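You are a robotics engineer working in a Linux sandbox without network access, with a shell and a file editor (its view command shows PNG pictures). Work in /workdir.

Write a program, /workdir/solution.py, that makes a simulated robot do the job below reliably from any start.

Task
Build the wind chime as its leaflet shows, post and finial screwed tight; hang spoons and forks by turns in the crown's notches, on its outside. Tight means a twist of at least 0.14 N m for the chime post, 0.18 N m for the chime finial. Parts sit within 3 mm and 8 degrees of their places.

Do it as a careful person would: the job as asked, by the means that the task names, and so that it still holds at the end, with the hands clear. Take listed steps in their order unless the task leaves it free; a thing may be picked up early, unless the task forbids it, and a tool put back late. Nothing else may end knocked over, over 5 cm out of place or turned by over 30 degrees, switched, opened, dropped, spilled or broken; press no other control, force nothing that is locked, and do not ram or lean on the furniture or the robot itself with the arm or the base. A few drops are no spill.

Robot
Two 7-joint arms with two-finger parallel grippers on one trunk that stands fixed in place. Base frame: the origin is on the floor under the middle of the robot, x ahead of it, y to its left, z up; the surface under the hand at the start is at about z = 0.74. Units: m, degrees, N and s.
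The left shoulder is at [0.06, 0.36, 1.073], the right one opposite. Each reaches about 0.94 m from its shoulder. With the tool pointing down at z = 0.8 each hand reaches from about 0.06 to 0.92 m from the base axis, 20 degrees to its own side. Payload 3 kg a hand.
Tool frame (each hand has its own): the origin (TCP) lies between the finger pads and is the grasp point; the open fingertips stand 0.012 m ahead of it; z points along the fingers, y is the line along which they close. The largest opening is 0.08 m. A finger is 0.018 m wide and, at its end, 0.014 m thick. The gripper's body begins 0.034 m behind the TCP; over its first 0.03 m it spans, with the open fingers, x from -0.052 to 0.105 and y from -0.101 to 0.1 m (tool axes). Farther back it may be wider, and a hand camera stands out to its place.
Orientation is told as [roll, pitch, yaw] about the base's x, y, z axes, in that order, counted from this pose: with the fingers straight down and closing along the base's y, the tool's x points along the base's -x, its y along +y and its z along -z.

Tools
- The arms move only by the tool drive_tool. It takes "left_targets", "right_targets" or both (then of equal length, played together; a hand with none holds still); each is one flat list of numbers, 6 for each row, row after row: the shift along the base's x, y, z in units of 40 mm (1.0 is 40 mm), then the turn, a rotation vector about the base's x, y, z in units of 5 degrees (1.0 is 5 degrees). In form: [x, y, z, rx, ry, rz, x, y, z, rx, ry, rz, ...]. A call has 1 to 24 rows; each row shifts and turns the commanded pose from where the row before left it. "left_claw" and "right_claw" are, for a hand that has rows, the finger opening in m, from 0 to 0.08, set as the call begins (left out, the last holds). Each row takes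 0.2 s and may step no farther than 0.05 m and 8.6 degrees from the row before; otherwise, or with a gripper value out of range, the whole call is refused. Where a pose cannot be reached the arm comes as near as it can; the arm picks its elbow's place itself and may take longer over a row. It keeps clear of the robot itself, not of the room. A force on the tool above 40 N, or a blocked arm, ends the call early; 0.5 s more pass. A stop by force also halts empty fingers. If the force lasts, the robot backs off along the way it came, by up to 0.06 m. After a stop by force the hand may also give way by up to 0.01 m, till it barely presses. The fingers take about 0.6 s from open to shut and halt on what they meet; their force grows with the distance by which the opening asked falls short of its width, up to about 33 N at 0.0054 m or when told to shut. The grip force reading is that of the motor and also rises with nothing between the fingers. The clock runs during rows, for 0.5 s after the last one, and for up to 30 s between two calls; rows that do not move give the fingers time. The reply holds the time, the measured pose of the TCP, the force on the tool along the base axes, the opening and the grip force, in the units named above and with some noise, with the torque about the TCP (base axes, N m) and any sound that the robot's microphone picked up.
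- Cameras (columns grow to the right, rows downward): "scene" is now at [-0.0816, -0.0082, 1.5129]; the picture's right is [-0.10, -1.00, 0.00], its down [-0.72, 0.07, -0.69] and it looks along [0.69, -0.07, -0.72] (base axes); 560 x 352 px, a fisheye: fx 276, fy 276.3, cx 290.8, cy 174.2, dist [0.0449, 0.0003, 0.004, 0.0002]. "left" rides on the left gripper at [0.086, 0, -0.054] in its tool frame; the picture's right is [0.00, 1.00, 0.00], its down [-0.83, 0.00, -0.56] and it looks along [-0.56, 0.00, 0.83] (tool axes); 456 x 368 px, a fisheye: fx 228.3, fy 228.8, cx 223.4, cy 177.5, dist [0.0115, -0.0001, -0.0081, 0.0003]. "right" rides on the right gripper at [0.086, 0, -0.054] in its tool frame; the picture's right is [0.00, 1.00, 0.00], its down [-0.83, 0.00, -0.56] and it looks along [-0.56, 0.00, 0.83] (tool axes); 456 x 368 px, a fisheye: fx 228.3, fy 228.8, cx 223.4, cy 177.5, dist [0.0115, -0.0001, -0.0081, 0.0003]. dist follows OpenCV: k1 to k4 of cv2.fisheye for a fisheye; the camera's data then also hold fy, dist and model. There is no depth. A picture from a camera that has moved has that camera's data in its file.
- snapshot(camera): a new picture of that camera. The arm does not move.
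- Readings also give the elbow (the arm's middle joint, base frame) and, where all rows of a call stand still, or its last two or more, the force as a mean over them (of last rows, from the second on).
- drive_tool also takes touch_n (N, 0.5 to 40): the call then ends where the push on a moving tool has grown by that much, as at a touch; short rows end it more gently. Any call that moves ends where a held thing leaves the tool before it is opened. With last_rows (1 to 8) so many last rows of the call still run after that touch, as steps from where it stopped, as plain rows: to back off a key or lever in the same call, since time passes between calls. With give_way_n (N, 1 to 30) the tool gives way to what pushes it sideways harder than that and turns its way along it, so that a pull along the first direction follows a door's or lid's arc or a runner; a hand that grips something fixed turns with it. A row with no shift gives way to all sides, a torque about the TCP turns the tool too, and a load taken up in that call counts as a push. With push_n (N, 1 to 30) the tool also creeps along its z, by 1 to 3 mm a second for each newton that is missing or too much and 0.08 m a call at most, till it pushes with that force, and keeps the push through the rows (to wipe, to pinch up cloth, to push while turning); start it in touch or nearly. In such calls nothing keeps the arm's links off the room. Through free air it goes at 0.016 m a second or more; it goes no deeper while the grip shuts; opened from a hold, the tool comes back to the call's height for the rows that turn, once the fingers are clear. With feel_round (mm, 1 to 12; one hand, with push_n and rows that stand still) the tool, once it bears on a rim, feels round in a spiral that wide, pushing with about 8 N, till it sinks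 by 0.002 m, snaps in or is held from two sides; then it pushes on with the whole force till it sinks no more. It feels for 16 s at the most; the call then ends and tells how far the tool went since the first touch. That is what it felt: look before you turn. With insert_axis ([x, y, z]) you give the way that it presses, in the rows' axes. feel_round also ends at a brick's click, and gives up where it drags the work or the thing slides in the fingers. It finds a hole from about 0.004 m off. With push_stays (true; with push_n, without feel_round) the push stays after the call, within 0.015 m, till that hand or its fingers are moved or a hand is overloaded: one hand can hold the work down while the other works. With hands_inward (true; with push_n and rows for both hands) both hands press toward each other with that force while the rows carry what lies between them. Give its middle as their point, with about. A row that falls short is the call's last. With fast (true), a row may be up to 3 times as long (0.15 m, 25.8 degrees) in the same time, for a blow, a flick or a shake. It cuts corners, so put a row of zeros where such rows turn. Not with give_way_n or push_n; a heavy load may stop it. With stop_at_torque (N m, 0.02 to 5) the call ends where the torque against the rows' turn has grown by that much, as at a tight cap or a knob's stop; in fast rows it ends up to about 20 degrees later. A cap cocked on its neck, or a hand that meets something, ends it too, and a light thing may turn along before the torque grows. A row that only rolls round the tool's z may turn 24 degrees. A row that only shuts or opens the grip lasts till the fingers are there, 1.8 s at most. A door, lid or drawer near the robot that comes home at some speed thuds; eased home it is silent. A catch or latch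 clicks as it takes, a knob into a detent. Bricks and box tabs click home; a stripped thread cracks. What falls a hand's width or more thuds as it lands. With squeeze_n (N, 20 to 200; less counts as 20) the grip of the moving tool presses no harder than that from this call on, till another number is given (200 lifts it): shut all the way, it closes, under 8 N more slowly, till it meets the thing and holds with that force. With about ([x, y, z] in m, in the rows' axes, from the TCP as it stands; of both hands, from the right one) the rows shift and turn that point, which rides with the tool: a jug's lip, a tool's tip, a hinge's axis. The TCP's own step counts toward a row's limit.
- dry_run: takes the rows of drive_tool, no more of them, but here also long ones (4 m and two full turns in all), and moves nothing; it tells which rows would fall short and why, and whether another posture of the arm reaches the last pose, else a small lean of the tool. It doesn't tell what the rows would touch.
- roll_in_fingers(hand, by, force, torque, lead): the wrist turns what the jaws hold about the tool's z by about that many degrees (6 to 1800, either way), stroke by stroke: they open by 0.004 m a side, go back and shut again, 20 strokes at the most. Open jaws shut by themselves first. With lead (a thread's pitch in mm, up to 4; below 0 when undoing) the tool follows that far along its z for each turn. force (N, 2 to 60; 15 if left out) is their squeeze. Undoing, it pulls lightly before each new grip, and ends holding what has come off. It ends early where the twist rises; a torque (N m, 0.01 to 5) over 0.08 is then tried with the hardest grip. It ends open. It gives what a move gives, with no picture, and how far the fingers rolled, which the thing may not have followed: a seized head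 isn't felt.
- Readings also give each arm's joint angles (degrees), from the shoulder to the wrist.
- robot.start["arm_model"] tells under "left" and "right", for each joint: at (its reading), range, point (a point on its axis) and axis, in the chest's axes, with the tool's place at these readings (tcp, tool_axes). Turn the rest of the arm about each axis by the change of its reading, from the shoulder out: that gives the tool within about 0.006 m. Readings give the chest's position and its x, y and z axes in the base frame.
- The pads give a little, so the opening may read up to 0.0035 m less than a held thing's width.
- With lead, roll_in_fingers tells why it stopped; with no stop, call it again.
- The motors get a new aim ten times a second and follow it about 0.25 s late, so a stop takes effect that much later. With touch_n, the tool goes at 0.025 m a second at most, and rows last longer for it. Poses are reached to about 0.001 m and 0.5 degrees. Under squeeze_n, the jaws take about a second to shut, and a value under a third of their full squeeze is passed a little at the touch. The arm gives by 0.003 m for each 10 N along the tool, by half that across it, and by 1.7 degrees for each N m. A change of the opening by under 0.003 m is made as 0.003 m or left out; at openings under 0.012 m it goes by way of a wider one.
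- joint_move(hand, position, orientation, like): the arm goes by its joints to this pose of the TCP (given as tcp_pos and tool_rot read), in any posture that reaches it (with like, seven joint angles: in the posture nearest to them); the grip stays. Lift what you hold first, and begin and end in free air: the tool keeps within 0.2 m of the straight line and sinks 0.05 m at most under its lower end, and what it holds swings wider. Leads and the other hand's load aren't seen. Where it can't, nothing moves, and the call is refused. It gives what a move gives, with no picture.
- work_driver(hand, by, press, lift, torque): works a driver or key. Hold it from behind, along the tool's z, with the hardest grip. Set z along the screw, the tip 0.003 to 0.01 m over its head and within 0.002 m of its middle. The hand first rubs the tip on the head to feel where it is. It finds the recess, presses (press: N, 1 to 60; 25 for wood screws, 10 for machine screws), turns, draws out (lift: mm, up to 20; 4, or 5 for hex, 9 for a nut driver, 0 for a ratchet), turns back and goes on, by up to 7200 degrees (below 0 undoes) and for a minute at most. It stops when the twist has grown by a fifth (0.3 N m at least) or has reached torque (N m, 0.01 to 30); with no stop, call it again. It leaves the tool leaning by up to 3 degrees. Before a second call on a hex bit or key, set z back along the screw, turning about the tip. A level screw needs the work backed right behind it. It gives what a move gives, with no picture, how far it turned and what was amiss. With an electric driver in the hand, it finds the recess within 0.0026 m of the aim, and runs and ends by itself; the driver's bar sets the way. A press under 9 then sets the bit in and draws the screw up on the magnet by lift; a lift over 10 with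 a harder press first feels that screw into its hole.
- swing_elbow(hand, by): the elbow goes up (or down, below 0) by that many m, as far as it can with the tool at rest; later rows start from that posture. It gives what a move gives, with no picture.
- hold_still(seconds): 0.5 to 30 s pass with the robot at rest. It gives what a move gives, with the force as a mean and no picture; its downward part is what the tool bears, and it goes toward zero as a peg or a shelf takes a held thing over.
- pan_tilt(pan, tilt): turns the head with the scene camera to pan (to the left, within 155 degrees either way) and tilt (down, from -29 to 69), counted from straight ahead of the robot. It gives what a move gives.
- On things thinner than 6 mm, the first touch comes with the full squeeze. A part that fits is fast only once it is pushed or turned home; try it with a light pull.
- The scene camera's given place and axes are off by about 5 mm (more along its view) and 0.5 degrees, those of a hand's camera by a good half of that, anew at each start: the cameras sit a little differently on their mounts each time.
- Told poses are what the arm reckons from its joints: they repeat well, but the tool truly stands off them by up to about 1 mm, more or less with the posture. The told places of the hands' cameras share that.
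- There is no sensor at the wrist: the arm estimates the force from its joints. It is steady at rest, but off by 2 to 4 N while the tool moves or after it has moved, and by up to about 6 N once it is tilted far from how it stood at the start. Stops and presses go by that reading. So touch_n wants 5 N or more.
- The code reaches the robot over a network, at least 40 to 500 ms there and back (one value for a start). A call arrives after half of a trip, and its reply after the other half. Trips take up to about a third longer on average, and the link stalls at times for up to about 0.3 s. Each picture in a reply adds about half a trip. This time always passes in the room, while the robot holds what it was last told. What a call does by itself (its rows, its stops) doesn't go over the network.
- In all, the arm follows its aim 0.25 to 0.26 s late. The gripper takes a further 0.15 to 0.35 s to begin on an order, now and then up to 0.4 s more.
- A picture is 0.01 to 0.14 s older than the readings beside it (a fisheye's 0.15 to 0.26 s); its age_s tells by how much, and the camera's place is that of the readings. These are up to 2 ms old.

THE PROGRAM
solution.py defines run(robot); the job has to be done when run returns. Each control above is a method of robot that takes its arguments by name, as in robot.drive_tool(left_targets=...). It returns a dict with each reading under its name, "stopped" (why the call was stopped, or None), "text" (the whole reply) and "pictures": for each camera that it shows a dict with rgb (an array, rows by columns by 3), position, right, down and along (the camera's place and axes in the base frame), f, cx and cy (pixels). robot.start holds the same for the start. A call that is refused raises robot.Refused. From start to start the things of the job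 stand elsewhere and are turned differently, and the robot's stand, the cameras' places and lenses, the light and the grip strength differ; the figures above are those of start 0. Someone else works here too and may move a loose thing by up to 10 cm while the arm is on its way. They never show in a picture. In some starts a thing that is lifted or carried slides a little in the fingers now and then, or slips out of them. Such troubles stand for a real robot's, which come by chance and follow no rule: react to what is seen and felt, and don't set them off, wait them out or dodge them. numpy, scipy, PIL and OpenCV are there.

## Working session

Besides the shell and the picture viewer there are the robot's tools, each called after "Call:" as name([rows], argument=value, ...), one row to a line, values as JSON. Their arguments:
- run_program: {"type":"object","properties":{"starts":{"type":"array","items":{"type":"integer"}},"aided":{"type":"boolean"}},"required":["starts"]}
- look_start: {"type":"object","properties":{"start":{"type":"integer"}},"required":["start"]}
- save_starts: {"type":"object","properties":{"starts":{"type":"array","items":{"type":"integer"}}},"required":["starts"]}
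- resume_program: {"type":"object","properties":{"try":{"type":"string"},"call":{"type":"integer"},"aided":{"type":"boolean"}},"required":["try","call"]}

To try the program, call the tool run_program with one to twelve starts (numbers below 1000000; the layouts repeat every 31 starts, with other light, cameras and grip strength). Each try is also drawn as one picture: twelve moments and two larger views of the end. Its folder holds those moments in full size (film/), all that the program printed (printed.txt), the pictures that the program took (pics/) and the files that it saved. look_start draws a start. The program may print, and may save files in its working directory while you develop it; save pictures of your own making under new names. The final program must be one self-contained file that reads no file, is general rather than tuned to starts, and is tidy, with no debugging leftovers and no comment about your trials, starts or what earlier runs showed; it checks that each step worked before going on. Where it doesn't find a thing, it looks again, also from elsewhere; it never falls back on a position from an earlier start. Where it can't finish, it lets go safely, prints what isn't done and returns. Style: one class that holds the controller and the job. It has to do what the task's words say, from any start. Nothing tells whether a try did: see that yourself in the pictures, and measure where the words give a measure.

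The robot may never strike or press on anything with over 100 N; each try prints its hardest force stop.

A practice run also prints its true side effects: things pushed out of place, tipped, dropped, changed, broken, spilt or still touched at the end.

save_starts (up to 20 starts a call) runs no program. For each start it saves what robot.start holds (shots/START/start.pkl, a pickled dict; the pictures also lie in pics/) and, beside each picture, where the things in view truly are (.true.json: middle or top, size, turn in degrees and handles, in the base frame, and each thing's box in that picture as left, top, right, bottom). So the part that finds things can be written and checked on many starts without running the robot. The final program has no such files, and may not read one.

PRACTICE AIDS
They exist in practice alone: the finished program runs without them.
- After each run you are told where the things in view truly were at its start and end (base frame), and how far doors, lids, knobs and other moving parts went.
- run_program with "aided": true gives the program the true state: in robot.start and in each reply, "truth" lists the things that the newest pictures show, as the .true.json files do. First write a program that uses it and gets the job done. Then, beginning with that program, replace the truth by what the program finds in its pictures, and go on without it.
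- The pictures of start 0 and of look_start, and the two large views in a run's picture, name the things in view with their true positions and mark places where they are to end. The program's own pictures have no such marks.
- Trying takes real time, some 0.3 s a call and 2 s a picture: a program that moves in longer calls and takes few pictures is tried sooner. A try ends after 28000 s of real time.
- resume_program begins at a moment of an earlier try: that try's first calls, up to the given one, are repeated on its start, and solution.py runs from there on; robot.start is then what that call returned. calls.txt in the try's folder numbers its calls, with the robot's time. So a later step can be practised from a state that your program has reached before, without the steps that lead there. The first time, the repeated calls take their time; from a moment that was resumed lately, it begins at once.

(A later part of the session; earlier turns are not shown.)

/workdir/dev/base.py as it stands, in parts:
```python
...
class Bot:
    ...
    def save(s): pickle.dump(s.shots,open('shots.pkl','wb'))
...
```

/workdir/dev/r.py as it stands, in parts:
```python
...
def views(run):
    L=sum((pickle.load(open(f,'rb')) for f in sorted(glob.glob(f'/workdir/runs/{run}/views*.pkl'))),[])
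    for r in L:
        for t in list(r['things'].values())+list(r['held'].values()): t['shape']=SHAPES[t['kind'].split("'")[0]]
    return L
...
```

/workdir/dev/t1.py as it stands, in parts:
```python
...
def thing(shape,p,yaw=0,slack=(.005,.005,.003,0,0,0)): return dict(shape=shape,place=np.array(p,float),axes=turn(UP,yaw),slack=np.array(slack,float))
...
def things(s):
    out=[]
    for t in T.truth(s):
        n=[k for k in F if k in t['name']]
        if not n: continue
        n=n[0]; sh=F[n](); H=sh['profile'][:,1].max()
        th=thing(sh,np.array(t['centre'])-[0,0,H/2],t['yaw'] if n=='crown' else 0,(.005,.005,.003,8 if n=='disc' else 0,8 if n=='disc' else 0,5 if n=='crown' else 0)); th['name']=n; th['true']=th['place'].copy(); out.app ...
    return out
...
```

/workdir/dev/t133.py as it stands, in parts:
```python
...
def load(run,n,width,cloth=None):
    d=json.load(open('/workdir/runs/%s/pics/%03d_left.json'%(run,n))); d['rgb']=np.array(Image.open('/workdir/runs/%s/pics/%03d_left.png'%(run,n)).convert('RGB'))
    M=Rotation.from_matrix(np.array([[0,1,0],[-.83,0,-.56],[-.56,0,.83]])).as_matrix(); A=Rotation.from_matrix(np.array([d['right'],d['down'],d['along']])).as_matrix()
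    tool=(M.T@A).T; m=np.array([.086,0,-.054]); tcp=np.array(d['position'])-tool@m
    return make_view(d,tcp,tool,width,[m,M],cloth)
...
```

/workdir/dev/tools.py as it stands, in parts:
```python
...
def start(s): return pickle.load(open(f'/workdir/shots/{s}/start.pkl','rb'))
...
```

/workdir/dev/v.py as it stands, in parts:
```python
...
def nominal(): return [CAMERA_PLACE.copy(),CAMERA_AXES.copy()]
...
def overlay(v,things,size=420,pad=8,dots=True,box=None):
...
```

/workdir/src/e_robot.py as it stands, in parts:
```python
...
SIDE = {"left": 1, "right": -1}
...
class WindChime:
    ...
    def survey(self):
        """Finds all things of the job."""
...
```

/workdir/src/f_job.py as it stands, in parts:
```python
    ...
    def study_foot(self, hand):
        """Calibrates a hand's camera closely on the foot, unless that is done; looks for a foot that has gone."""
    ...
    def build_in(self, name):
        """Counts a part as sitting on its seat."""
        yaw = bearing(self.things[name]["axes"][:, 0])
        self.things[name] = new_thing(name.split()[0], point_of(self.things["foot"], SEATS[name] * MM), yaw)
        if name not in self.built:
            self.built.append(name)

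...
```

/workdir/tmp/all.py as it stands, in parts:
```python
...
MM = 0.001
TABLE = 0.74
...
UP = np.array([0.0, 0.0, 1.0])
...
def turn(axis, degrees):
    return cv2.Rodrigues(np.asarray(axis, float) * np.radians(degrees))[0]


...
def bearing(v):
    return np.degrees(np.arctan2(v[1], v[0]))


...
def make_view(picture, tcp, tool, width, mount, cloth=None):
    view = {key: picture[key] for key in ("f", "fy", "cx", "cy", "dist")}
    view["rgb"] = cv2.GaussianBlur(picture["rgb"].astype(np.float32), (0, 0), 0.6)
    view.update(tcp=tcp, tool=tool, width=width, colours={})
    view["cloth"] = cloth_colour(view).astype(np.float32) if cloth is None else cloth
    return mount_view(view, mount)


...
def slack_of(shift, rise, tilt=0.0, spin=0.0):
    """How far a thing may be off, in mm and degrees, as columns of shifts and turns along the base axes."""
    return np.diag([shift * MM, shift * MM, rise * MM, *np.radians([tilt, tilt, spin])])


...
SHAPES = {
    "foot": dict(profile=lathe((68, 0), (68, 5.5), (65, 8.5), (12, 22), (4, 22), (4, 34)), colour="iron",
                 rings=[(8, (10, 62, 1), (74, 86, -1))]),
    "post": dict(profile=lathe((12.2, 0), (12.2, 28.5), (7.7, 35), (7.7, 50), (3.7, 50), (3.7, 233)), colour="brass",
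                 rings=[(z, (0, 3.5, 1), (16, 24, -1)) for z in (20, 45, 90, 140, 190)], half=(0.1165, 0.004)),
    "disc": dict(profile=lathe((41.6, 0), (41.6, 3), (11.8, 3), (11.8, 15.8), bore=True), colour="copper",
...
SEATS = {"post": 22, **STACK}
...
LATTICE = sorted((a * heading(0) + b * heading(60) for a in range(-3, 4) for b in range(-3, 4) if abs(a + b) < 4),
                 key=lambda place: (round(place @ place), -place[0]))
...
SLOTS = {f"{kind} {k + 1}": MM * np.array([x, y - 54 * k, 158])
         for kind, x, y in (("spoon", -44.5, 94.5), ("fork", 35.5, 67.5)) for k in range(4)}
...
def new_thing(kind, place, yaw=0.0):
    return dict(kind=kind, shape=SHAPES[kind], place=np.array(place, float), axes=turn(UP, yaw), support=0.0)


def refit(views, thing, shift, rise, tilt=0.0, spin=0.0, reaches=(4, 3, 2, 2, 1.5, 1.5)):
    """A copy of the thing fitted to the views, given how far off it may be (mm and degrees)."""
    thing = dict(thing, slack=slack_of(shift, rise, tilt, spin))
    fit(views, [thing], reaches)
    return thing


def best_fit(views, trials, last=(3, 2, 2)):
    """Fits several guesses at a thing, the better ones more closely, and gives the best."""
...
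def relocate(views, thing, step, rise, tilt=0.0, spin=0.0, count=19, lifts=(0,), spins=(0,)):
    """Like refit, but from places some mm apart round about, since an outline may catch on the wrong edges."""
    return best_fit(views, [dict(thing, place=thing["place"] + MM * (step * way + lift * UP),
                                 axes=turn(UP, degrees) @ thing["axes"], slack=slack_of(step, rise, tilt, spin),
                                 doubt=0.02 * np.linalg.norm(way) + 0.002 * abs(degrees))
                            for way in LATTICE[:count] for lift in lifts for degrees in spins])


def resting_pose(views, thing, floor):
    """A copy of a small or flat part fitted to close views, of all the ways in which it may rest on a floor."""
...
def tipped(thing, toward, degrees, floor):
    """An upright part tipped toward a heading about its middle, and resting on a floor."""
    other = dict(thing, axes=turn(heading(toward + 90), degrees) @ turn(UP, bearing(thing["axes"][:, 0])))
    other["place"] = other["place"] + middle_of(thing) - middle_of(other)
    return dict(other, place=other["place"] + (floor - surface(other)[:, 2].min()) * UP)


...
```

```bash
cd /workdir; cat src/d_room.py; grep -n "def make_view" -A28 src/b_see.py
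```

```text
# ---------------------------------------------------------------- things and the room round them

def new_thing(kind, place, yaw=0.0):
    return dict(kind=kind, shape=SHAPES[kind], place=np.array(place, float), axes=turn(UP, yaw), support=0.0)


def refit(views, thing, shift, rise, tilt=0.0, spin=0.0, reaches=(4, 3, 2, 2, 1.5, 1.5)):
    """A copy of the thing fitted to the views, given how far off it may be (mm and degrees)."""
    thing = dict(thing, slack=slack_of(shift, rise, tilt, spin))
    fit(views, [thing], reaches)
    return thing


def best_fit(views, trials, last=(3, 2, 2)):
    """Fits several guesses at a thing, the better ones more closely, and gives the best."""
    for reaches, count in (((4, 3), 10), (last, 1)):
        for trial in trials:
            fit(views, [trial], reaches)
        trials = sorted(trials, key=lambda other: other["doubt"] - other["support"])[:count]
    return trials[0]


def relocate(views, thing, step, rise, tilt=0.0, spin=0.0, count=19, lifts=(0,), spins=(0,)):
    """Like refit, but from places some mm apart round about, since an outline may catch on the wrong edges."""
    return best_fit(views, [dict(thing, place=thing["place"] + MM * (step * way + lift * UP),
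                                 axes=turn(UP, degrees) @ thing["axes"], slack=slack_of(step, rise, tilt, spin),
                                 doubt=0.02 * np.linalg.norm(way) + 0.002 * abs(degrees))
                            for way in LATTICE[:count] for lift in lifts for degrees in spins])


def resting_pose(views, thing, floor):
    """A copy of a small or flat part fitted to close views, of all the ways in which it may rest on a floor."""
    if thing["kind"] == "finial":
        return dict(finial_pose(views, thing, floor, True), views=views, floor=floor)
    upright = tipped(thing, 0, 0, floor)
    others = [tipped(thing, *way, floor) for way in itertools.product(range(0, 360, 30), TILTS[thing["kind"]])]
    trials = [dict(guess, place=guess["place"] + MM * (3 * way + 1.5 * UP), slack=slack_of(3, 1.5, *looseness(guess)),
                   doubt=0) for guess in others for way in LATTICE[:7]]
    return max(relocate(views, upright, 2, 1.5, *looseness(upright), lifts=(0, 2.5)), best_fit(views, trials),
               key=lambda other: other["support"] + 0.03 * stands(other))


def tint(view, thing):
    """How much of a turned body's place in a view has its colour."""
    points = surface(thing)
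    points = points[~hidden_by(dict(thing, shape=dict(profile=thing["shape"]["profile"])), points, view["eye"])]
    inward = np.cross(np.cross(points - thing["place"], thing["axes"][:, 2]), thing["axes"][:, 2])
    total, seen = colour_plan([view], thing["shape"]["colour"], (points + 0.002 * unit(inward))[None])
    return total.sum() / (seen.sum() + 1)


def held_pose(views, thing):
    """A copy of a held thing fitted to views, the first from the hand that holds it; it may have slid and pivoted."""
    tcp, closing, trials = views[0]["tcp"], views[0]["tool"][:, 1], []
    ahead, play = np.cross(closing, UP), 0 if thing["kind"] == "finial" else 2
    ways = list(itertools.product(range(-2, 11, 2), np.unique(play * np.arange(-9, 10)), [0]))
    if thing["kind"] in ENDS:
        ways += itertools.product((0, 3, 6), range(-12, 13, 4), (-10, -7, -4, 4, 7, 10))
    for slide, pivot, roll in ways:
        swing = turn(ahead, roll) @ turn(closing, pivot)
        place = tcp + swing @ (thing["place"] - tcp) - slide * MM * UP
        shifts = [np.r_[MM * way, 0, 0, 0] for way in (1.5 * UP, 0.2 * closing, 0.2 * ahead)]
        turns = [np.radians(np.r_[np.cross(axis, place - tcp), axis])
                 for axis in (play * closing, 0.6 * ahead, looseness(thing)[1] * UP)]
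        trials.append(dict(thing, place=place, axes=swing @ thing["axes"], slack=np.transpose(shifts + turns),
                           doubt=0.004 * (abs(slide) + abs(pivot) + abs(roll))))
    return best_fit(views, trials, (3, 2, 1.5, 1.5))


def carried(held, tcp, tool):
    """A thing that is known in the tool frame, in the base frame."""
    return dict(held, place=tcp + tool @ held["place"], axes=tool @ held["axes"])


def point_of(thing, height):
    return thing["place"] + height * thing["axes"][:, 2]


def grip_of(thing):
    """The grasp point in a thing's own axes and its width there: the usual ones, unless it has others for now."""
    height, width = GRIPS[thing["kind"]]
    return thing.get("grip", (height * MM * UP, width * MM))


def grasp_point(thing):
    return thing["place"] + thing["axes"] @ grip_of(thing)[0]


def opening_for(thing):
    return grip_of(thing)[1] + 0.016


def without(thing, *keys):
    return {key: value for key, value in thing.items() if key not in keys}


def stands(thing):
    return thing["axes"][2, 2] > 0.975


def radius_of(thing):
    return np.linalg.norm((surface(thing) - thing["place"]) @ thing["axes"][:, :2], axis=1).max()


def middle_of(thing):
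    profile = thing["shape"].get("profile")
    return point_of(thing, -thing["shape"]["half"][0] if profile is None else profile[:, 1].max() / 2)


def tipped(thing, toward, degrees, floor):
    """An upright part tipped toward a heading about its middle, and resting on a floor."""
    other = dict(thing, axes=turn(heading(toward + 90), degrees) @ turn(UP, bearing(thing["axes"][:, 0])))
    other["place"] = other["place"] + middle_of(thing) - middle_of(other)
    return dict(other, place=other["place"] + (floor - surface(other)[:, 2].min()) * UP)


def surface(thing):
    """Points all over a thing."""
    shape = thing["shape"]
    if "surface" not in shape:
        points = [along_wires(shape["wires"], 0.008)[0]] if "wires" in shape else []
        profile = shape.get("profile", [])
        for a, b in zip(profile[1:], profile[2:]):
            for r, z in np.linspace(a, b, int(np.linalg.norm(b - a) / 0.006) + 1, endpoint=False):
                angle = np.linspace(0, 2 * np.pi, int(r / MM) + 4, endpoint=False)
                points.append(np.stack([r * np.cos(angle), r * np.sin(angle), np.full_like(angle, z)], 1))
        shape["surface"] = np.vstack(points)
    return thing["place"] + shape["surface"] @ thing["axes"].T


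def hand_boxes(width):
    """The spans along the tool's axes of boxes round one half of a hand and its wrist."""
    w = width / 2 / MM
    return MM * np.array([
        [(-9, 9), (w, w + 14), (5, 12)], [(-9, 9), (w, w + 24), (-5, 5)],
        [(-11, 11), (w, w + 30), (-12, -5)], [(-11, 11), (w, w + 36), (-34, -12)],
        [(-24, 24), (0, 101), (-50, -34)], [(-32, 32), (0, 101), (-110, -50)],
        [(-52, -24), (0, 18), (-85, -41)], [(24, 96), (0, 20), (-85, -47)], [(96, 115), (0, 20), (-90, -60)],
        [(-55, 55), (0, 55), (-200, -110)], [(-90, 90), (0, 90), (-330, -200)]])


def forearm(shoulder, tcp, tool, along=None):
    """The wrist's middle and the forearm's direction, with the elbow over the arm; `along` guesses the latter."""
    span = tcp - 0.207 * tool[:, 2] - shoulder
    along = span if along is None else along
    span = span - 0.088 * unit(along - (along @ tool[:, 2]) * tool[:, 2])
    length = np.linalg.norm(span)
    slope = 12 + np.degrees(np.arccos(min((length ** 2 + 0.393 ** 2 - 0.327 ** 2) / (2 * 0.393 * length), 1)))
    return shoulder + span, turn(heading(bearing(span) + 90), slope) @ span / length


def forearm_balls(shoulder, tcp, tool):
    """The middles of balls that fill the forearm, which bulges to the inner side of the wrist."""
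    wrist, along = forearm(shoulder, tcp, tool, forearm(shoulder, tcp, tool)[1])
    back_and_aside = [(0, 0), (0, 40), (0, 75), (60, 65), (120, 50), (180, 30), (240, 0)]
    return wrist - MM * np.dot(back_and_aside, [along, np.sign(shoulder[1]) * unit(np.cross(along, tool[:, 2]))])


def gap(boxes, tcp, tool, points):
    """The distance from a hand's boxes to the nearest point."""
    local = (points - tcp) @ tool
    local[:, 1] = np.abs(local[:, 1])
    local = local[((local > boxes[..., 0].min(0) - 0.03) & (local < boxes[..., 1].max(0) + 0.03)).all(1)]
    beyond = np.maximum(np.maximum(boxes[..., 0] - local[:, None], local[:, None] - boxes[..., 1]), 0)
    return float(np.sqrt((beyond ** 2).sum(-1).min(initial=0.03 ** 2)))


def corners(boxes, tcp, tool):
    local = np.array([boxes[:, [0, 1, 2], [x, 1, z]] * (1, y, 1) for x in (0, 1) for y in (-1, 1) for z in (0, 1)])
    return tcp + local.reshape(-1, 3) @ tool.T


def in_rack(rack, name):
    """A spoon or fork as it hangs on its rail."""
    return dict(new_thing(name.split()[0], rack["place"] + rack["axes"] @ SLOTS[name]), axes=rack["axes"])


def inside(plate, points):
    """How far points lie within the outline of the board or the rack."""
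    local = (points - plate["place"]) @ plate["axes"]
    return (plate["shape"]["half"] - np.abs(local[..., :2])).min(-1)


def looseness(thing):
    """How many degrees a loose thing's tilt and heading may be off from what was last seen."""
    if not stands(thing):
        return 4, 4
    return {"disc": (4, 0), "dome": (2, 0), "crown": (1, 6), "board": (0, 3), "rack": (0, 3),
            "post": (0.5, 0), "spoon": (2, 2), "fork": (2, 2)}.get(thing["kind"], (0, 0))


def upright_guesses(kind, place):
    return [new_thing(kind, place, yaw) for yaw in range(0, 45 if kind == "crown" else 1, 9)]


# ---------------------------------------------------------------- fallen spoons and forks

def toppled(kind, middle, toward, tilt, flip):
    """A spoon or fork whose top is tipped toward a heading, resting on a floor with its middle over a place."""
    axes = turn(UP, toward) @ turn([0, 1, 0], tilt) @ turn(UP, flip)
    piece = dict(new_thing(kind, middle + 0.068 * axes[:, 2]), axes=axes, fallen=True)
    return dict(piece, place=piece["place"] + (middle[2] - surface(piece)[:, 2].min()) * UP)


def leaning_guesses(kind, rack):
    """The ways in which a spoon or fork may stand on the rack's base against a rail or an end post."""
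    for (x, side), tilt, flip in itertools.product(((-40, 1), (-40, -1), (40, 1)), (9, 15, 21, 27), (0, 180)):
        piece = toppled(kind, 0.01 * UP, 90 - 90 * side, tilt, flip)
        points = surface(piece)
        front = (side * points[(points[:, 2] > 0.118) & (points[:, 2] < 0.134), 0]).max()
        for y in range(-130, 131, 5):
            place = piece["place"] + (x * MM - side * (front + (0.008 if abs(y) > 110 else 0.0012)), y * MM, 0)
            yield dict(piece, place=rack["place"] + rack["axes"] @ place, axes=rack["axes"] @ piece["axes"])


def lying_guesses(kind, place, yaw):
    """The ways in which a spoon or fork may lie about a place, along a heading."""
    rests = [*itertools.product((84, 91), (0, 180)), (90, 90), (90, -90), (62, 180), (73, 180)]
    for toward, rest, along, aside in itertools.product((yaw, yaw + 180), rests, (-16, -8, 0, 8, 16), (-3, 0, 3)):
        yield toppled(kind, place + MM * turn(UP, yaw) @ (along, aside, 0), toward, *rest)


def likeness(views, piece):
    """How well a fitted spoon or fork lies on edges, and stands out in colour from the ground on both sides."""
    heights = np.linspace(-130, -5, 26)
    middle = np.stack([np.interp(heights, [-84, -58], [8, 0]), 0 * heights, heights], 1)
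    aside = np.outer(np.interp(heights, [-136, -114, -99, -90, -58, -22], [15, 18, 16, 8, 8, 12]), (0, 1, 0))
    lines = piece["place"] + MM * np.array([middle, middle - aside, middle + aside]) @ piece["axes"].T
    shares = []
    for view in views:
        shares += list(stands_out(*hues(view, lines))[in_sight(view, lines).all(0)])
    return piece["support"] + 0.6 * sum(shares) / (len(shares) + 8)


def fallen_poses(views, guesses, known):
    """Fits guesses at a fallen spoon or fork, off the points of known things; gives the best at a few places."""
    known = spatial.cKDTree(known)
    for reaches, each, count in (((4, 3), 20, 70), ((4, 3, 2, 2), 1, 3)):
        pieces, guesses = [refit(views, guess, 3, 2, 4, 4, reaches) for guess in guesses], []
        for piece in pieces:
            piece["merit"] = likeness(views, piece) * (np.median(known.query(surface(piece))[0]) > 0.007)
        for piece in sorted(pieces, key=lambda other: -other["merit"]):
            rivals = sum(apart(middle_of(piece), middle_of(better)) < 0.03 for better in guesses)
            if rivals < each:
                guesses.append(piece)
            if len(guesses) == count:
                break
    return guesses


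def pinches(thing):
    """Any ways of getting the fingers round a fallen thing, the surest first: grip, opening and yaws."""
    if thing["kind"] not in ENDS:
        middle = (middle_of(thing) - thing["place"]) @ thing["axes"]
        span = 2 * np.linalg.norm(surface(thing) - middle_of(thing), axis=1).max()
        yield (middle, span), min(span + 0.012, 0.08), range(-220, 241, 10)
        return
    yaw = attitude_along(thing)[0]
    for askew, (point, width) in itertools.product(range(0, 71, 10), [ENDS[thing["kind"]], *PINCHES]):
        opening = (width + 0.018 * np.sin(np.radians(askew))) / np.cos(np.radians(askew)) + 0.012
        if opening < 0.08 and askew < (25 if width > 0.02 else 90):
            yield (point, width), opening, [yaw + 180 * k + aside for k in range(-1, 4) for aside in {askew, -askew}]


def attitude_along(piece):
    """The yaw and lean of a hand that points down a spoon's or fork's handle, with its camera off the hook's side."""
    yaw, axis = bearing(piece["axes"][:, 1]) - 90, piece["axes"][:, 2]
    return yaw, np.degrees(np.arctan2(-axis @ heading(yaw), axis[2]))


def righting_lean(held):
    """The lean of a hand at which the thing that it holds stands upright."""
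    return np.degrees(np.arctan2(-held["axes"][0, 2], -held["axes"][2, 2]))


def laying_lean(held, lean):
    """The lean at which a hand, now at some lean, sets down what it holds: standing if it can, else lying level."""
    upright = righting_lean(held)
    if held["kind"] in ENDS:
        return np.clip(wrap(upright + 100, 180) - 10, -46, 26)
    if "grip" in held:
        return np.clip(lean, -46, 26)
    if abs(upright) > 30:
        return max(upright - np.sign(upright) * (94 if held["kind"] == "finial" else 90), -46)
    return upright
5:def make_view(picture, tcp, tool, width, mount, cloth=None):
6-    view = {key: picture[key] for key in ("f", "fy", "cx", "cy", "dist")}
7-    view["rgb"] = cv2.GaussianBlur(picture["rgb"].astype(np.float32), (0, 0), 0.6)
8-    view.update(tcp=tcp, tool=tool, width=width, colours={})
9-    view["cloth"] = cloth_colour(view).astype(np.float32) if cloth is None else cloth
10-    return mount_view(view, mount)
11-
12-
13-def mount_view(view, mount):
14-    view["eye"] = view["tcp"] + view["tool"] @ mount[0]
15-    view["axes"] = mount[1] @ view["tool"].T
16-    return view
17-
18-
19-def project(view, points):
20-    x, y, z = np.moveaxis((points - view["eye"]) @ view["axes"].T, -1, 0)
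21-    r = np.hypot(x, y) + 1e-12
22-    t = np.arctan2(r, z)
23-    k, s = view["dist"], np.minimum(t, 1.3) ** 2
24-    scale = t * (1 + s * (k[0] + s * (k[1] + s * (k[2] + s * k[3])))) / r
25-    return np.stack([view["cx"] + view["f"] * x * scale, view["cy"] + view["fy"] * y * scale], -1)
26-
27-
28-def sample(image, pixels):
29-    """Interpolates a picture at an array of pixels with two leading axes."""
30-    pixels = pixels.astype(np.float32)
31-    return cv2.remap(image, pixels[..., 0], pixels[..., 1], cv2.INTER_LINEAR,
32-                     borderMode=cv2.BORDER_REPLICATE)
33-
```

```bash
cd /workdir; cat dev/r.py; ls runs/054_start122 runs/054_start122/film; cat runs/054_start122/printed.txt | head -20; sed -n 360,376p runs/054_start122/calls.txt | cut -c1-150; sed -n 692,706p src/f_job.py
```

```text
from v import *
def views(run):
    L=sum((pickle.load(open(f,'rb')) for f in sorted(glob.glob(f'/workdir/runs/{run}/views*.pkl'))),[])
    for r in L:
        for t in list(r['things'].values())+list(r['held'].values()): t['shape']=SHAPES[t['kind'].split("'")[0]]
    return L
def mk(r,mount=None):
    v=make_view(r['pic'],r['tcp'],r['tool'],r['width'],mount or r['mount'],r['cloth']); v['raw']=r['pic']['rgb']; return v
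def tru(r,n): return [t for t in r['truth'] or [] if n in t['name']]
def raw(r,k=1): return cv2.resize(np.ascontiguousarray(r['pic']['rgb'][::-1,::-1,::-1]),None,fx=k,fy=k)
runs/054_start122:
calls.txt
film
film.png
pics
printed.txt
solution.py

runs/054_start122/film:
00_0s.png
01_91s.png
02_198s.png
03_570s.png
04_982s.png
05_1349s.png
06_1841s.png
07_2531s.png
08_3284s.png
09_4036s.png
10_4719s.png
11_5327s.png
Trouble: the crown slipped out of the fingers
Trouble: the crown could not be grasped
Trouble: the crown could not be grasped
Trouble: the crown could not be grasped
Trouble: the crown could not be grasped
Trouble: the crown could not be grasped
Trouble: the crown could not be grasped
Not done: put on the crown, put on the bead 2, put on the dome, screw on the finial, find the notches, hang spoon 1, hang spoon 2, hang spoon 3, hang spoon 4, hang fork 1, hang fork 2, hang fork 3, hang fork 4, put back the rack, take the hand clear
360 776.2 s drive_tool
361 776.6 s snapshot
362 780.3 s drive_tool
363 780.5 s snapshot
364 786.3 s drive_tool
365 788.8 s drive_tool
366 789.2 s snapshot
367 791.0 s drive_tool
368 791.3 s snapshot
369 794.9 s drive_tool
370 797.7 s drive_tool
371 799.0 s joint_move
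372 800.8 s drive_tool
373 802.0 s drive_tool
374 802.2 s snapshot
375 804.5 s drive_tool
376 805.7 s drive_tool
        fits = [(overlap([window], new_thing("finial", seat + gap * UP)), gap) for gap in np.arange(-3, 13) * MM]
        print("  gap", max(fits))  # DEV
        return max(fits)[1]

    # ------------------------------------------------------------ hanging the cutlery

    def count_notches(self):
        """Sees how the crown is turned, and gives the spoons every other notch and the forks those between."""
        if not self.find_on_post("right", "crown") or "crown" not in self.built:
            raise RuntimeError("the crown is not to be seen")
        first = self.outward("right", self.things["foot"]["place"]) - 112.5
        first += wrap(bearing(self.things["crown"]["axes"][:, 0]) - first, 45)
        self.notches = {name: first + 45 * k for name, k in zip(SLOTS, (1, 3, 5, 7, 0, 2, 4, 6))}

    def hung_at(self, name):
```

View /workdir/runs/054_start122/pics/406_left.png

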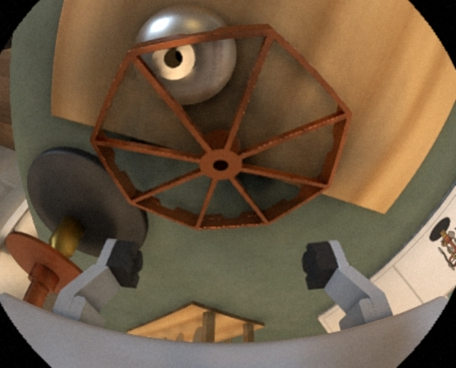

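View /workdir/runs/054_start118/pics/1058_right.png

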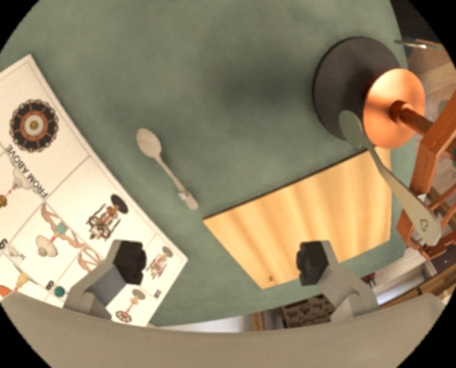

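Call:
save_starts(starts=[118,122])

```text
shots/118: start.pkl, pics/000_scene.true.json, pics/000_right.true.json, pics/000_left.true.json
shots/122: start.pkl, pics/000_scene.true.json, pics/000_right.true.json, pics/000_left.true.json
```

```bash
cd /workdir; cat dev/v.py | head -30; sed -n 960,1000p runs/054_start118/calls.txt | awk '{printf "%s:%s ", $1, $4}'; ls runs/054_start118/pics | grep png | tail -n +150 | head -60 | tr '\n' ' '
```

```text
import sys,pickle,glob
sys.path.insert(0,'/workdir/dev')
import tools as T
_src=''.join(open(f).read() for f in sorted(glob.glob('/workdir/src/*.py'))); open('/workdir/tmp/all.py','w').write(_src); exec(compile(_src,'/workdir/tmp/all.py','exec'))
np.set_printoptions(precision=4,suppress=True,linewidth=200)
CAMERA_PLACE = np.array([0.0864, 0.0, -0.0545])
CAMERA_AXES = np.array([[0, 1, 0], [-0.8272, 0, -0.5619], [-0.5619, 0, 0.8272]])
def nominal(): return [CAMERA_PLACE.copy(),CAMERA_AXES.copy()]
def oldview(p,width=0.08,mount=None,read=None,h=None):
    if read: tcp=np.array(read[h+'_tcp_pos']); R=T.rpy(*read[h+'_tool_rot']); width=read[h+'_width']
    else:
        R=Rotation.from_matrix(np.array([p['right'],p['down'],p['along']]).T@CAMERA_AXES).as_matrix(); tcp=p['position']-R@CAMERA_PLACE
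    v=make_view(p,tcp,R,width,mount or nominal()); v['raw']=p['rgb']; return v
def overlay(v,things,size=420,pad=8,dots=True,box=None):
    O=[outline(v,t) for t in things]; P=np.vstack([o[1] for o in O])
    if len(P)==0: P=project(v,things[0]['place'])[None]
    c=(P.min(0)+P.max(0))/2; half=(P.max(0)-P.min(0)).max()/2+pad
    if box: c,half=project(v,np.array(box[0],float)),box[1]
    k=size/2/half; M=np.array([[-k,0,size/2+k*c[0]],[0,-k,size/2+k*c[1]]])
    raw=v['raw'] if 'raw' in v else v['rgb'].astype(np.uint8)
    im=cv2.warpAffine(np.ascontiguousarray(raw[...,::-1]),M,(size,size),flags=cv2.INTER_CUBIC)
    if dots:
        for p in P: cv2.circle(im,tuple(np.round((M@[p[0],p[1],1])*8).astype(int)),8,(255,255,0),-1,cv2.LINE_AA,3)
    return im
def save(ims,n=4,name='a'): cv2.imwrite(f'/workdir/tmp/{name}.png',T.tile(ims,n))
def plane(v,o,ex,ey,w,h,res,grid=0.005):
    u=(np.arange(int(w/res))-int(w/res)/2+.5)*res; y=(np.arange(int(h/res))-int(h/res)/2+.5)*res
    P=np.asarray(o,float)+u[None,:,None]*np.asarray(ex,float)+y[:,None,None]*np.asarray(ey,float)
    uv=project(v,P).astype(np.float32)
    im=cv2.remap(np.ascontiguousarray(v['raw'][...,::-1]),uv[...,0],uv[...,1],cv2.INTER_CUBIC)
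960:snapshot 961:drive_tool 962:snapshot 963:drive_tool 964:drive_tool 965:snapshot 966:drive_tool 967:drive_tool 968:joint_move 969:drive_tool 970:drive_tool 971:drive_tool 972:snapshot 973:drive_tool 974:drive_tool 975:drive_tool 976:drive_tool 977:snapshot 978:drive_tool 979:drive_tool 980:snapshot 981:drive_tool 982:snapshot 983:drive_tool 984:snapshot 985:drive_tool 986:drive_tool 987:drive_tool 988:snapshot 989:drive_tool 990:drive_tool 991:snapshot 992:drive_tool 993:drive_tool 994:snapshot 995:drive_tool 996:drive_tool 997:joint_move 998:drive_tool 999:drive_tool 1000:drive_tool 528_right.png 533_right.png 536_right.png 539_right.png 545_right.png 554_right.png 558_right.png 562_right.png 565_right.png 567_right.png 569_right.png 573_right.png 576_right.png 579_right.png 605_right.png 609_right.png 612_right.png 614_right.png 616_right.png 621_right.png 624_right.png 627_right.png 656_right.png 658_right.png 660_right.png 664_right.png 666_right.png 669_right.png 672_right.png 674_right.png 676_right.png 692_right.png 696_right.png 699_right.png 701_right.png 703_right.png 707_right.png 709_right.png 712_right.png 715_right.png 717_right.png 719_right.png 733_right.png 737_left.png 739_left.png 749_left.png 753_right.png 755_right.png 768_right.png 773_left.png 775_left.png 782_left.png 786_right.png 788_right.png 804_right.png 806_right.png 807_right.png 815_right.png 822_right.png 834_right.png 
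```

```bash
cd /workdir; cat > dev/rebuild.py <<'EOF'
import sys,json,os; sys.path.insert(0,'/workdir/dev')
from r import *
from PIL import Image
import io, contextlib
CASES={118:dict(survey=[13,16,20,23,25,34,38,41,45,48],right=[94,96,99,103],left=[131,134,136,140],foot0=(.824,-.085),foot=(.607,-.029)),
       122:dict(survey=[13,16,20,23,25,34,37,41,45,48],right=[94,98,102,107],left=[137,139,141,146],foot0=(.831,-.165),foot=(.604,-.140))}
def controller(s):
    class R: start=pickle.load(open('/workdir/shots/%d/start.pkl'%s,'rb')); Refused=KeyError
    c=WindChime(R); c.nominal={h:list(c.mount[h]) for h in SIDE}; c.queue=[]
    def look(hand,n=None,width=.08):
        n=n or c.queue.pop(0); f='/workdir/runs/054_start%d/pics/%03d_%s'%(s,n,hand)
        d=json.load(open(f+'.json')); d['rgb']=np.array(Image.open(f+'.png').convert('RGB'))
        m,M=c.nominal[hand]; A=Rotation.from_matrix(np.array([d['right'],d['down'],d['along']])).as_matrix()
        tool=(M.T@A).T
        return make_view(d,np.array(d['position'])-tool@m,tool,width,c.mount[hand],c.cloth.get(hand))
    c.look=look
    for n in ('move','park','hover'): setattr(c,n,lambda *a,**k:None)
    return c
def loaded(s):
    c=controller(s); c.__dict__.update(pickle.load(open('/workdir/tmp/st%d.pkl'%s,'rb')))
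    for t in c.things.values(): t['shape']=SHAPES[t['kind']]
    return c
if __name__=='__main__':
    s=int(sys.argv[1]); C=CASES[s]; c=controller(s)
    with contextlib.redirect_stdout(io.StringIO()):
        c.queue=list(C['survey']); c.survey()
        c.queue=list(C['right']); a=c.study_foot('right')
        c.things['foot']=new_thing('foot',(*C['foot'],TABLE)); c.queue=list(C['left']); b=c.study_foot('left')
    print(a,b,{n:t['place'].round(3).tolist() for n,t in c.things.items() if n not in SLOTS})
    for n in ('post','tube'): c.things['peg of the '+n]=new_thing('peg',c.things[n]['place'])
    for n in (list(SEATS) if s==118 else ['post','disc','tube','bead 1']): c.build_in(n)
    for v in c.views['left']+c.views['right']: v['colours']={}
    pickle.dump({k:v for k,v in c.__dict__.items() if k not in ('robot','reading','look','move','park','hover','queue','nominal')},open('/workdir/tmp/st%d.pkl'%s,'wb'))
EOF
(python dev/rebuild.py 118 & python dev/rebuild.py 122; wait) 2>&1 | tail -12
```

```text
True True {'board': [0.729, 0.08, 0.741], 'crown': [0.8, 0.04, 0.748], 'foot': [0.604, -0.138, 0.74], 'tube': [0.775, 0.165, 0.748], 'disc': [0.64, 0.145, 0.748], 'bead 1': [0.597, 0.001, 0.748], 'bead 2': [0.648, 0.271, 0.74], 'post': [0.845, 0.166, 0.748], 'dome': [0.67, 0.015, 0.748], 'finial': [0.646, -0.108, 0.753], 'rack': [0.767, -0.414, 0.741]}
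True True {'board': [0.73, 0.18, 0.741], 'crown': [0.8, 0.14, 0.748], 'foot': [0.609, -0.029, 0.741], 'tube': [0.776, 0.265, 0.748], 'disc': [0.599, 0.335, 0.745], 'bead 1': [0.69, 0.368, 0.741], 'bead 2': [0.6, 0.234, 0.748], 'post': [0.846, 0.265, 0.748], 'dome': [0.677, 0.188, 0.748], 'finial': [0.604, 0.089, 0.748], 'rack': [0.701, -0.358, 0.74]}
```

```bash
cd /workdir; cat > dev/t140.py <<'EOF'
from rebuild import *
import time
c=loaded(122); V=[c.look('left',n) for n in (404,406,408)]
for v,n in zip(V,(404,406,408)): print(v['tcp'].round(3))
g=new_thing('crown',(.708,-.032,.748))
def flipped(thing,toward,deg,floor):
    yaw=bearing(thing['axes'][:,0])
    return tipped(dict(thing,axes=turn(UP,2*toward+180-yaw)),toward,deg,floor)
t0=time.time()
up=max((resting_pose(V,dict(g,axes=turn(UP,y)),f) for y in (0,15,30) for f in (.74,.748)),key=lambda t:t['support'])
print('up',up['place'],up['axes'][:,2],bearing(up['axes'][:,0]),up['support'],time.time()-t0)
for f in (.74,.748):
  for deg in (180,176,171,166):
    tr=[dict(h,place=h['place']+MM*(3*w+1.5*UP),slack=slack_of(3,1.5,4,4),doubt=0) for h in [flipped(up,a,deg,f) for a in range(0,360,30)] for w in LATTICE[:7]]
    b=best_fit(V,tr); print(f,deg,b['place'],b['axes'][:,2],round(b['support'],2))
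    if f==.74 and deg==180 or b['support']>best['support']: best=b
save([overlay(v,[t],300) for t in (up,best) for v in V],3)
EOF
cd dev; python t140.py
```

```text
[ 0.692 -0.037  0.827]
[ 0.716 -0.052  0.828]
[ 0.73  -0.027  0.827]
up [ 0.7075 -0.0306  0.7522] [ 0.082  -0.1429  0.9863] 29.390602876137493 0.3307433591280184 15.105466604232788
0.74 180 [ 0.7063 -0.0277  0.7592] [-0.0027  0.0067 -1.    ] 0.31
0.74 176 [ 0.7079 -0.0309  0.7608] [-0.0365  0.0742 -0.9966] 0.33
0.74 171 [ 0.7084 -0.0316  0.7661] [-0.0732  0.1455 -0.9866] 0.34
0.74 166 [ 0.709  -0.0326  0.7707] [-0.1111  0.2184 -0.9695] 0.39
0.748 180 [ 0.7077 -0.0305  0.7679] [-0.002  -0.0028 -1.    ] 0.3
0.748 176 [ 0.7094 -0.0335  0.7687] [-0.0073  0.0732 -0.9973] 0.33
0.748 171 [ 0.7087 -0.0318  0.773 ] [-0.0841  0.1315 -0.9877] 0.32
0.748 166 [ 0.7101 -0.0346  0.7796] [-0.1168  0.1911 -0.9746] 0.29
```

View /workdir/tmp/a.png

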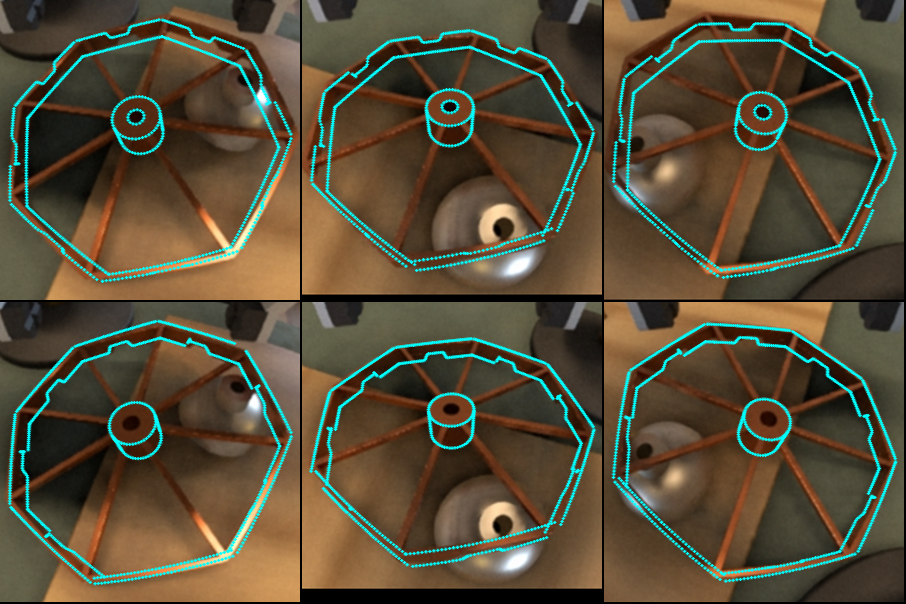

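```bash
cd /workdir/dev; cat >> t140.py <<'EOF'
for t in (up,best):
    for k in range(3):
        t=relocate(V,t,1.5,1.5,4,4,count=7,lifts=(0,-2,2)); print(t['place'],t['axes'][:,2],round(t['support'],3),[round(refit([v],t,.01,.01,reaches=(1.5,))['support'],2) for v in V])
save([overlay(v,[t],450) for v in V[:2]],2)
EOF
python t140.py | tail -6; grep -h "study crown\|close crown" ../runs/04[0-9]*/log.txt | awk '{print $1,$NF}' | sort | uniq -c | awk '{printf "%s %s x%s; ", $2,$3,$1}' | cut -c1-900; sed -n '/^def fit/,/^def /p' ../src/b_see.py
```

```text
[ 0.7078 -0.0303  0.7523] [ 0.0774 -0.1559  0.9847] 0.363 [0.33, 0.29, 0.33]
[ 0.7077 -0.0298  0.7534] [ 0.0837 -0.1612  0.9834] 0.407 [0.38, 0.31, 0.4]
[ 0.7076 -0.0298  0.7532] [ 0.0861 -0.1623  0.983 ] 0.415 [0.38, 0.33, 0.4]
[ 0.7093 -0.033   0.7707] [-0.0916  0.2214 -0.9709] 0.571 [0.62, 0.49, 0.56]
[ 0.7093 -0.0331  0.7707] [-0.0913  0.2218 -0.9708] 0.584 [0.62, 0.49, 0.57]
[ 0.7093 -0.0331  0.7707] [-0.0913  0.2218 -0.9708] 0.584 [0.61, 0.49, 0.57]
#304 crown x2; #306 crown x2; #309 crown x2; #319 crown x2; #322 crown x2; #326 crown x2; #328 crown x2; #331 crown x2; #332 crown x2; #345 crown x2; #348 crown x2; #361 crown x2; #363 crown x2; #365 crown x2; #375 crown x2; #378 crown x2; #387 crown x2; #392 crown x2; #396 crown x2; #403 crown x2; #414 crown x2; #416 crown x2; #423 crown x2; #424 crown x2; #431 crown x2; #433 crown x2; #438 crown x2; #452 crown x2; #455 crown x2; #463 crown x2; #481 crown x2; #602 crown x2; #644 crown x2; #935 crown x2; close 0.48 x1; close 0.49 x2; close 0.5 x2; close 0.51 x3; close 0.52 x7; close 0.53 x6; close 0.54 x4; close 0.55 x5; close 0.56 x5; close 0.57 x5; close 0.58 x5; close 0.59 x13; close 0.6 x5; close 0.61 x9; close 0.62 x7; close 0.63 x5; close 0.64 x6; close 0.65 x8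; close 0.66 x1; close 0.67 x2; close 0.68 x1; 
def fit(views, things, reaches, mount=None):
    """Moves the things within their slack, and the camera's mount if given, till their outlines lie on the edges."""
    slack = linalg.block_diag(*[thing["slack"] for thing in things], slack_of(4, 4, 0.5, 0.5) * bool(mount))
    moved = np.zeros(len(slack))
    for reach in reaches:
        matrix, target = np.eye(len(slack)), -moved
        for k, thing in enumerate(things):
            merits = []
            for view in views:
                points, gain, offset, merit = edge_pull(view, thing, reach)
                rows = np.zeros((len(points), len(slack)))
                rows[:, 6 * k:6 * k + 6] = np.c_[gain, np.cross(points - thing["place"], gain)]
                rows[:, -6:] = -np.c_[gain @ view["tool"], np.cross(points - view["eye"], gain) @ view["tool"]]
                rows = rows @ slack
                weight = merit * 150 / (len(points) + 50)
                matrix += rows.T @ (rows * weight[:, None])
                target = target + rows.T @ (weight * offset)
                merits.append(merit)
            merits = np.concatenate(merits)
            thing["support"] = float(merits.sum() / max(len(merits), 15))
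        change = np.linalg.solve(matrix, target)
        moved += change
        change = (slack @ change).reshape(-1, 2, 3)
        for thing, (shift, spin) in zip(things, change):
            thing["place"] = thing["place"] + shift
            thing["axes"] = cv2.Rodrigues(spin)[0] @ thing["axes"]
        if mount:
            mount[:] = mount[0] + change[-1, 0], mount[1] @ cv2.Rodrigues(change[-1, 1])[0].T
            for view in views:
                mount_view(view, mount)


# ---------------------------------------------------------------- searching

def colour_map(view, colour):
```

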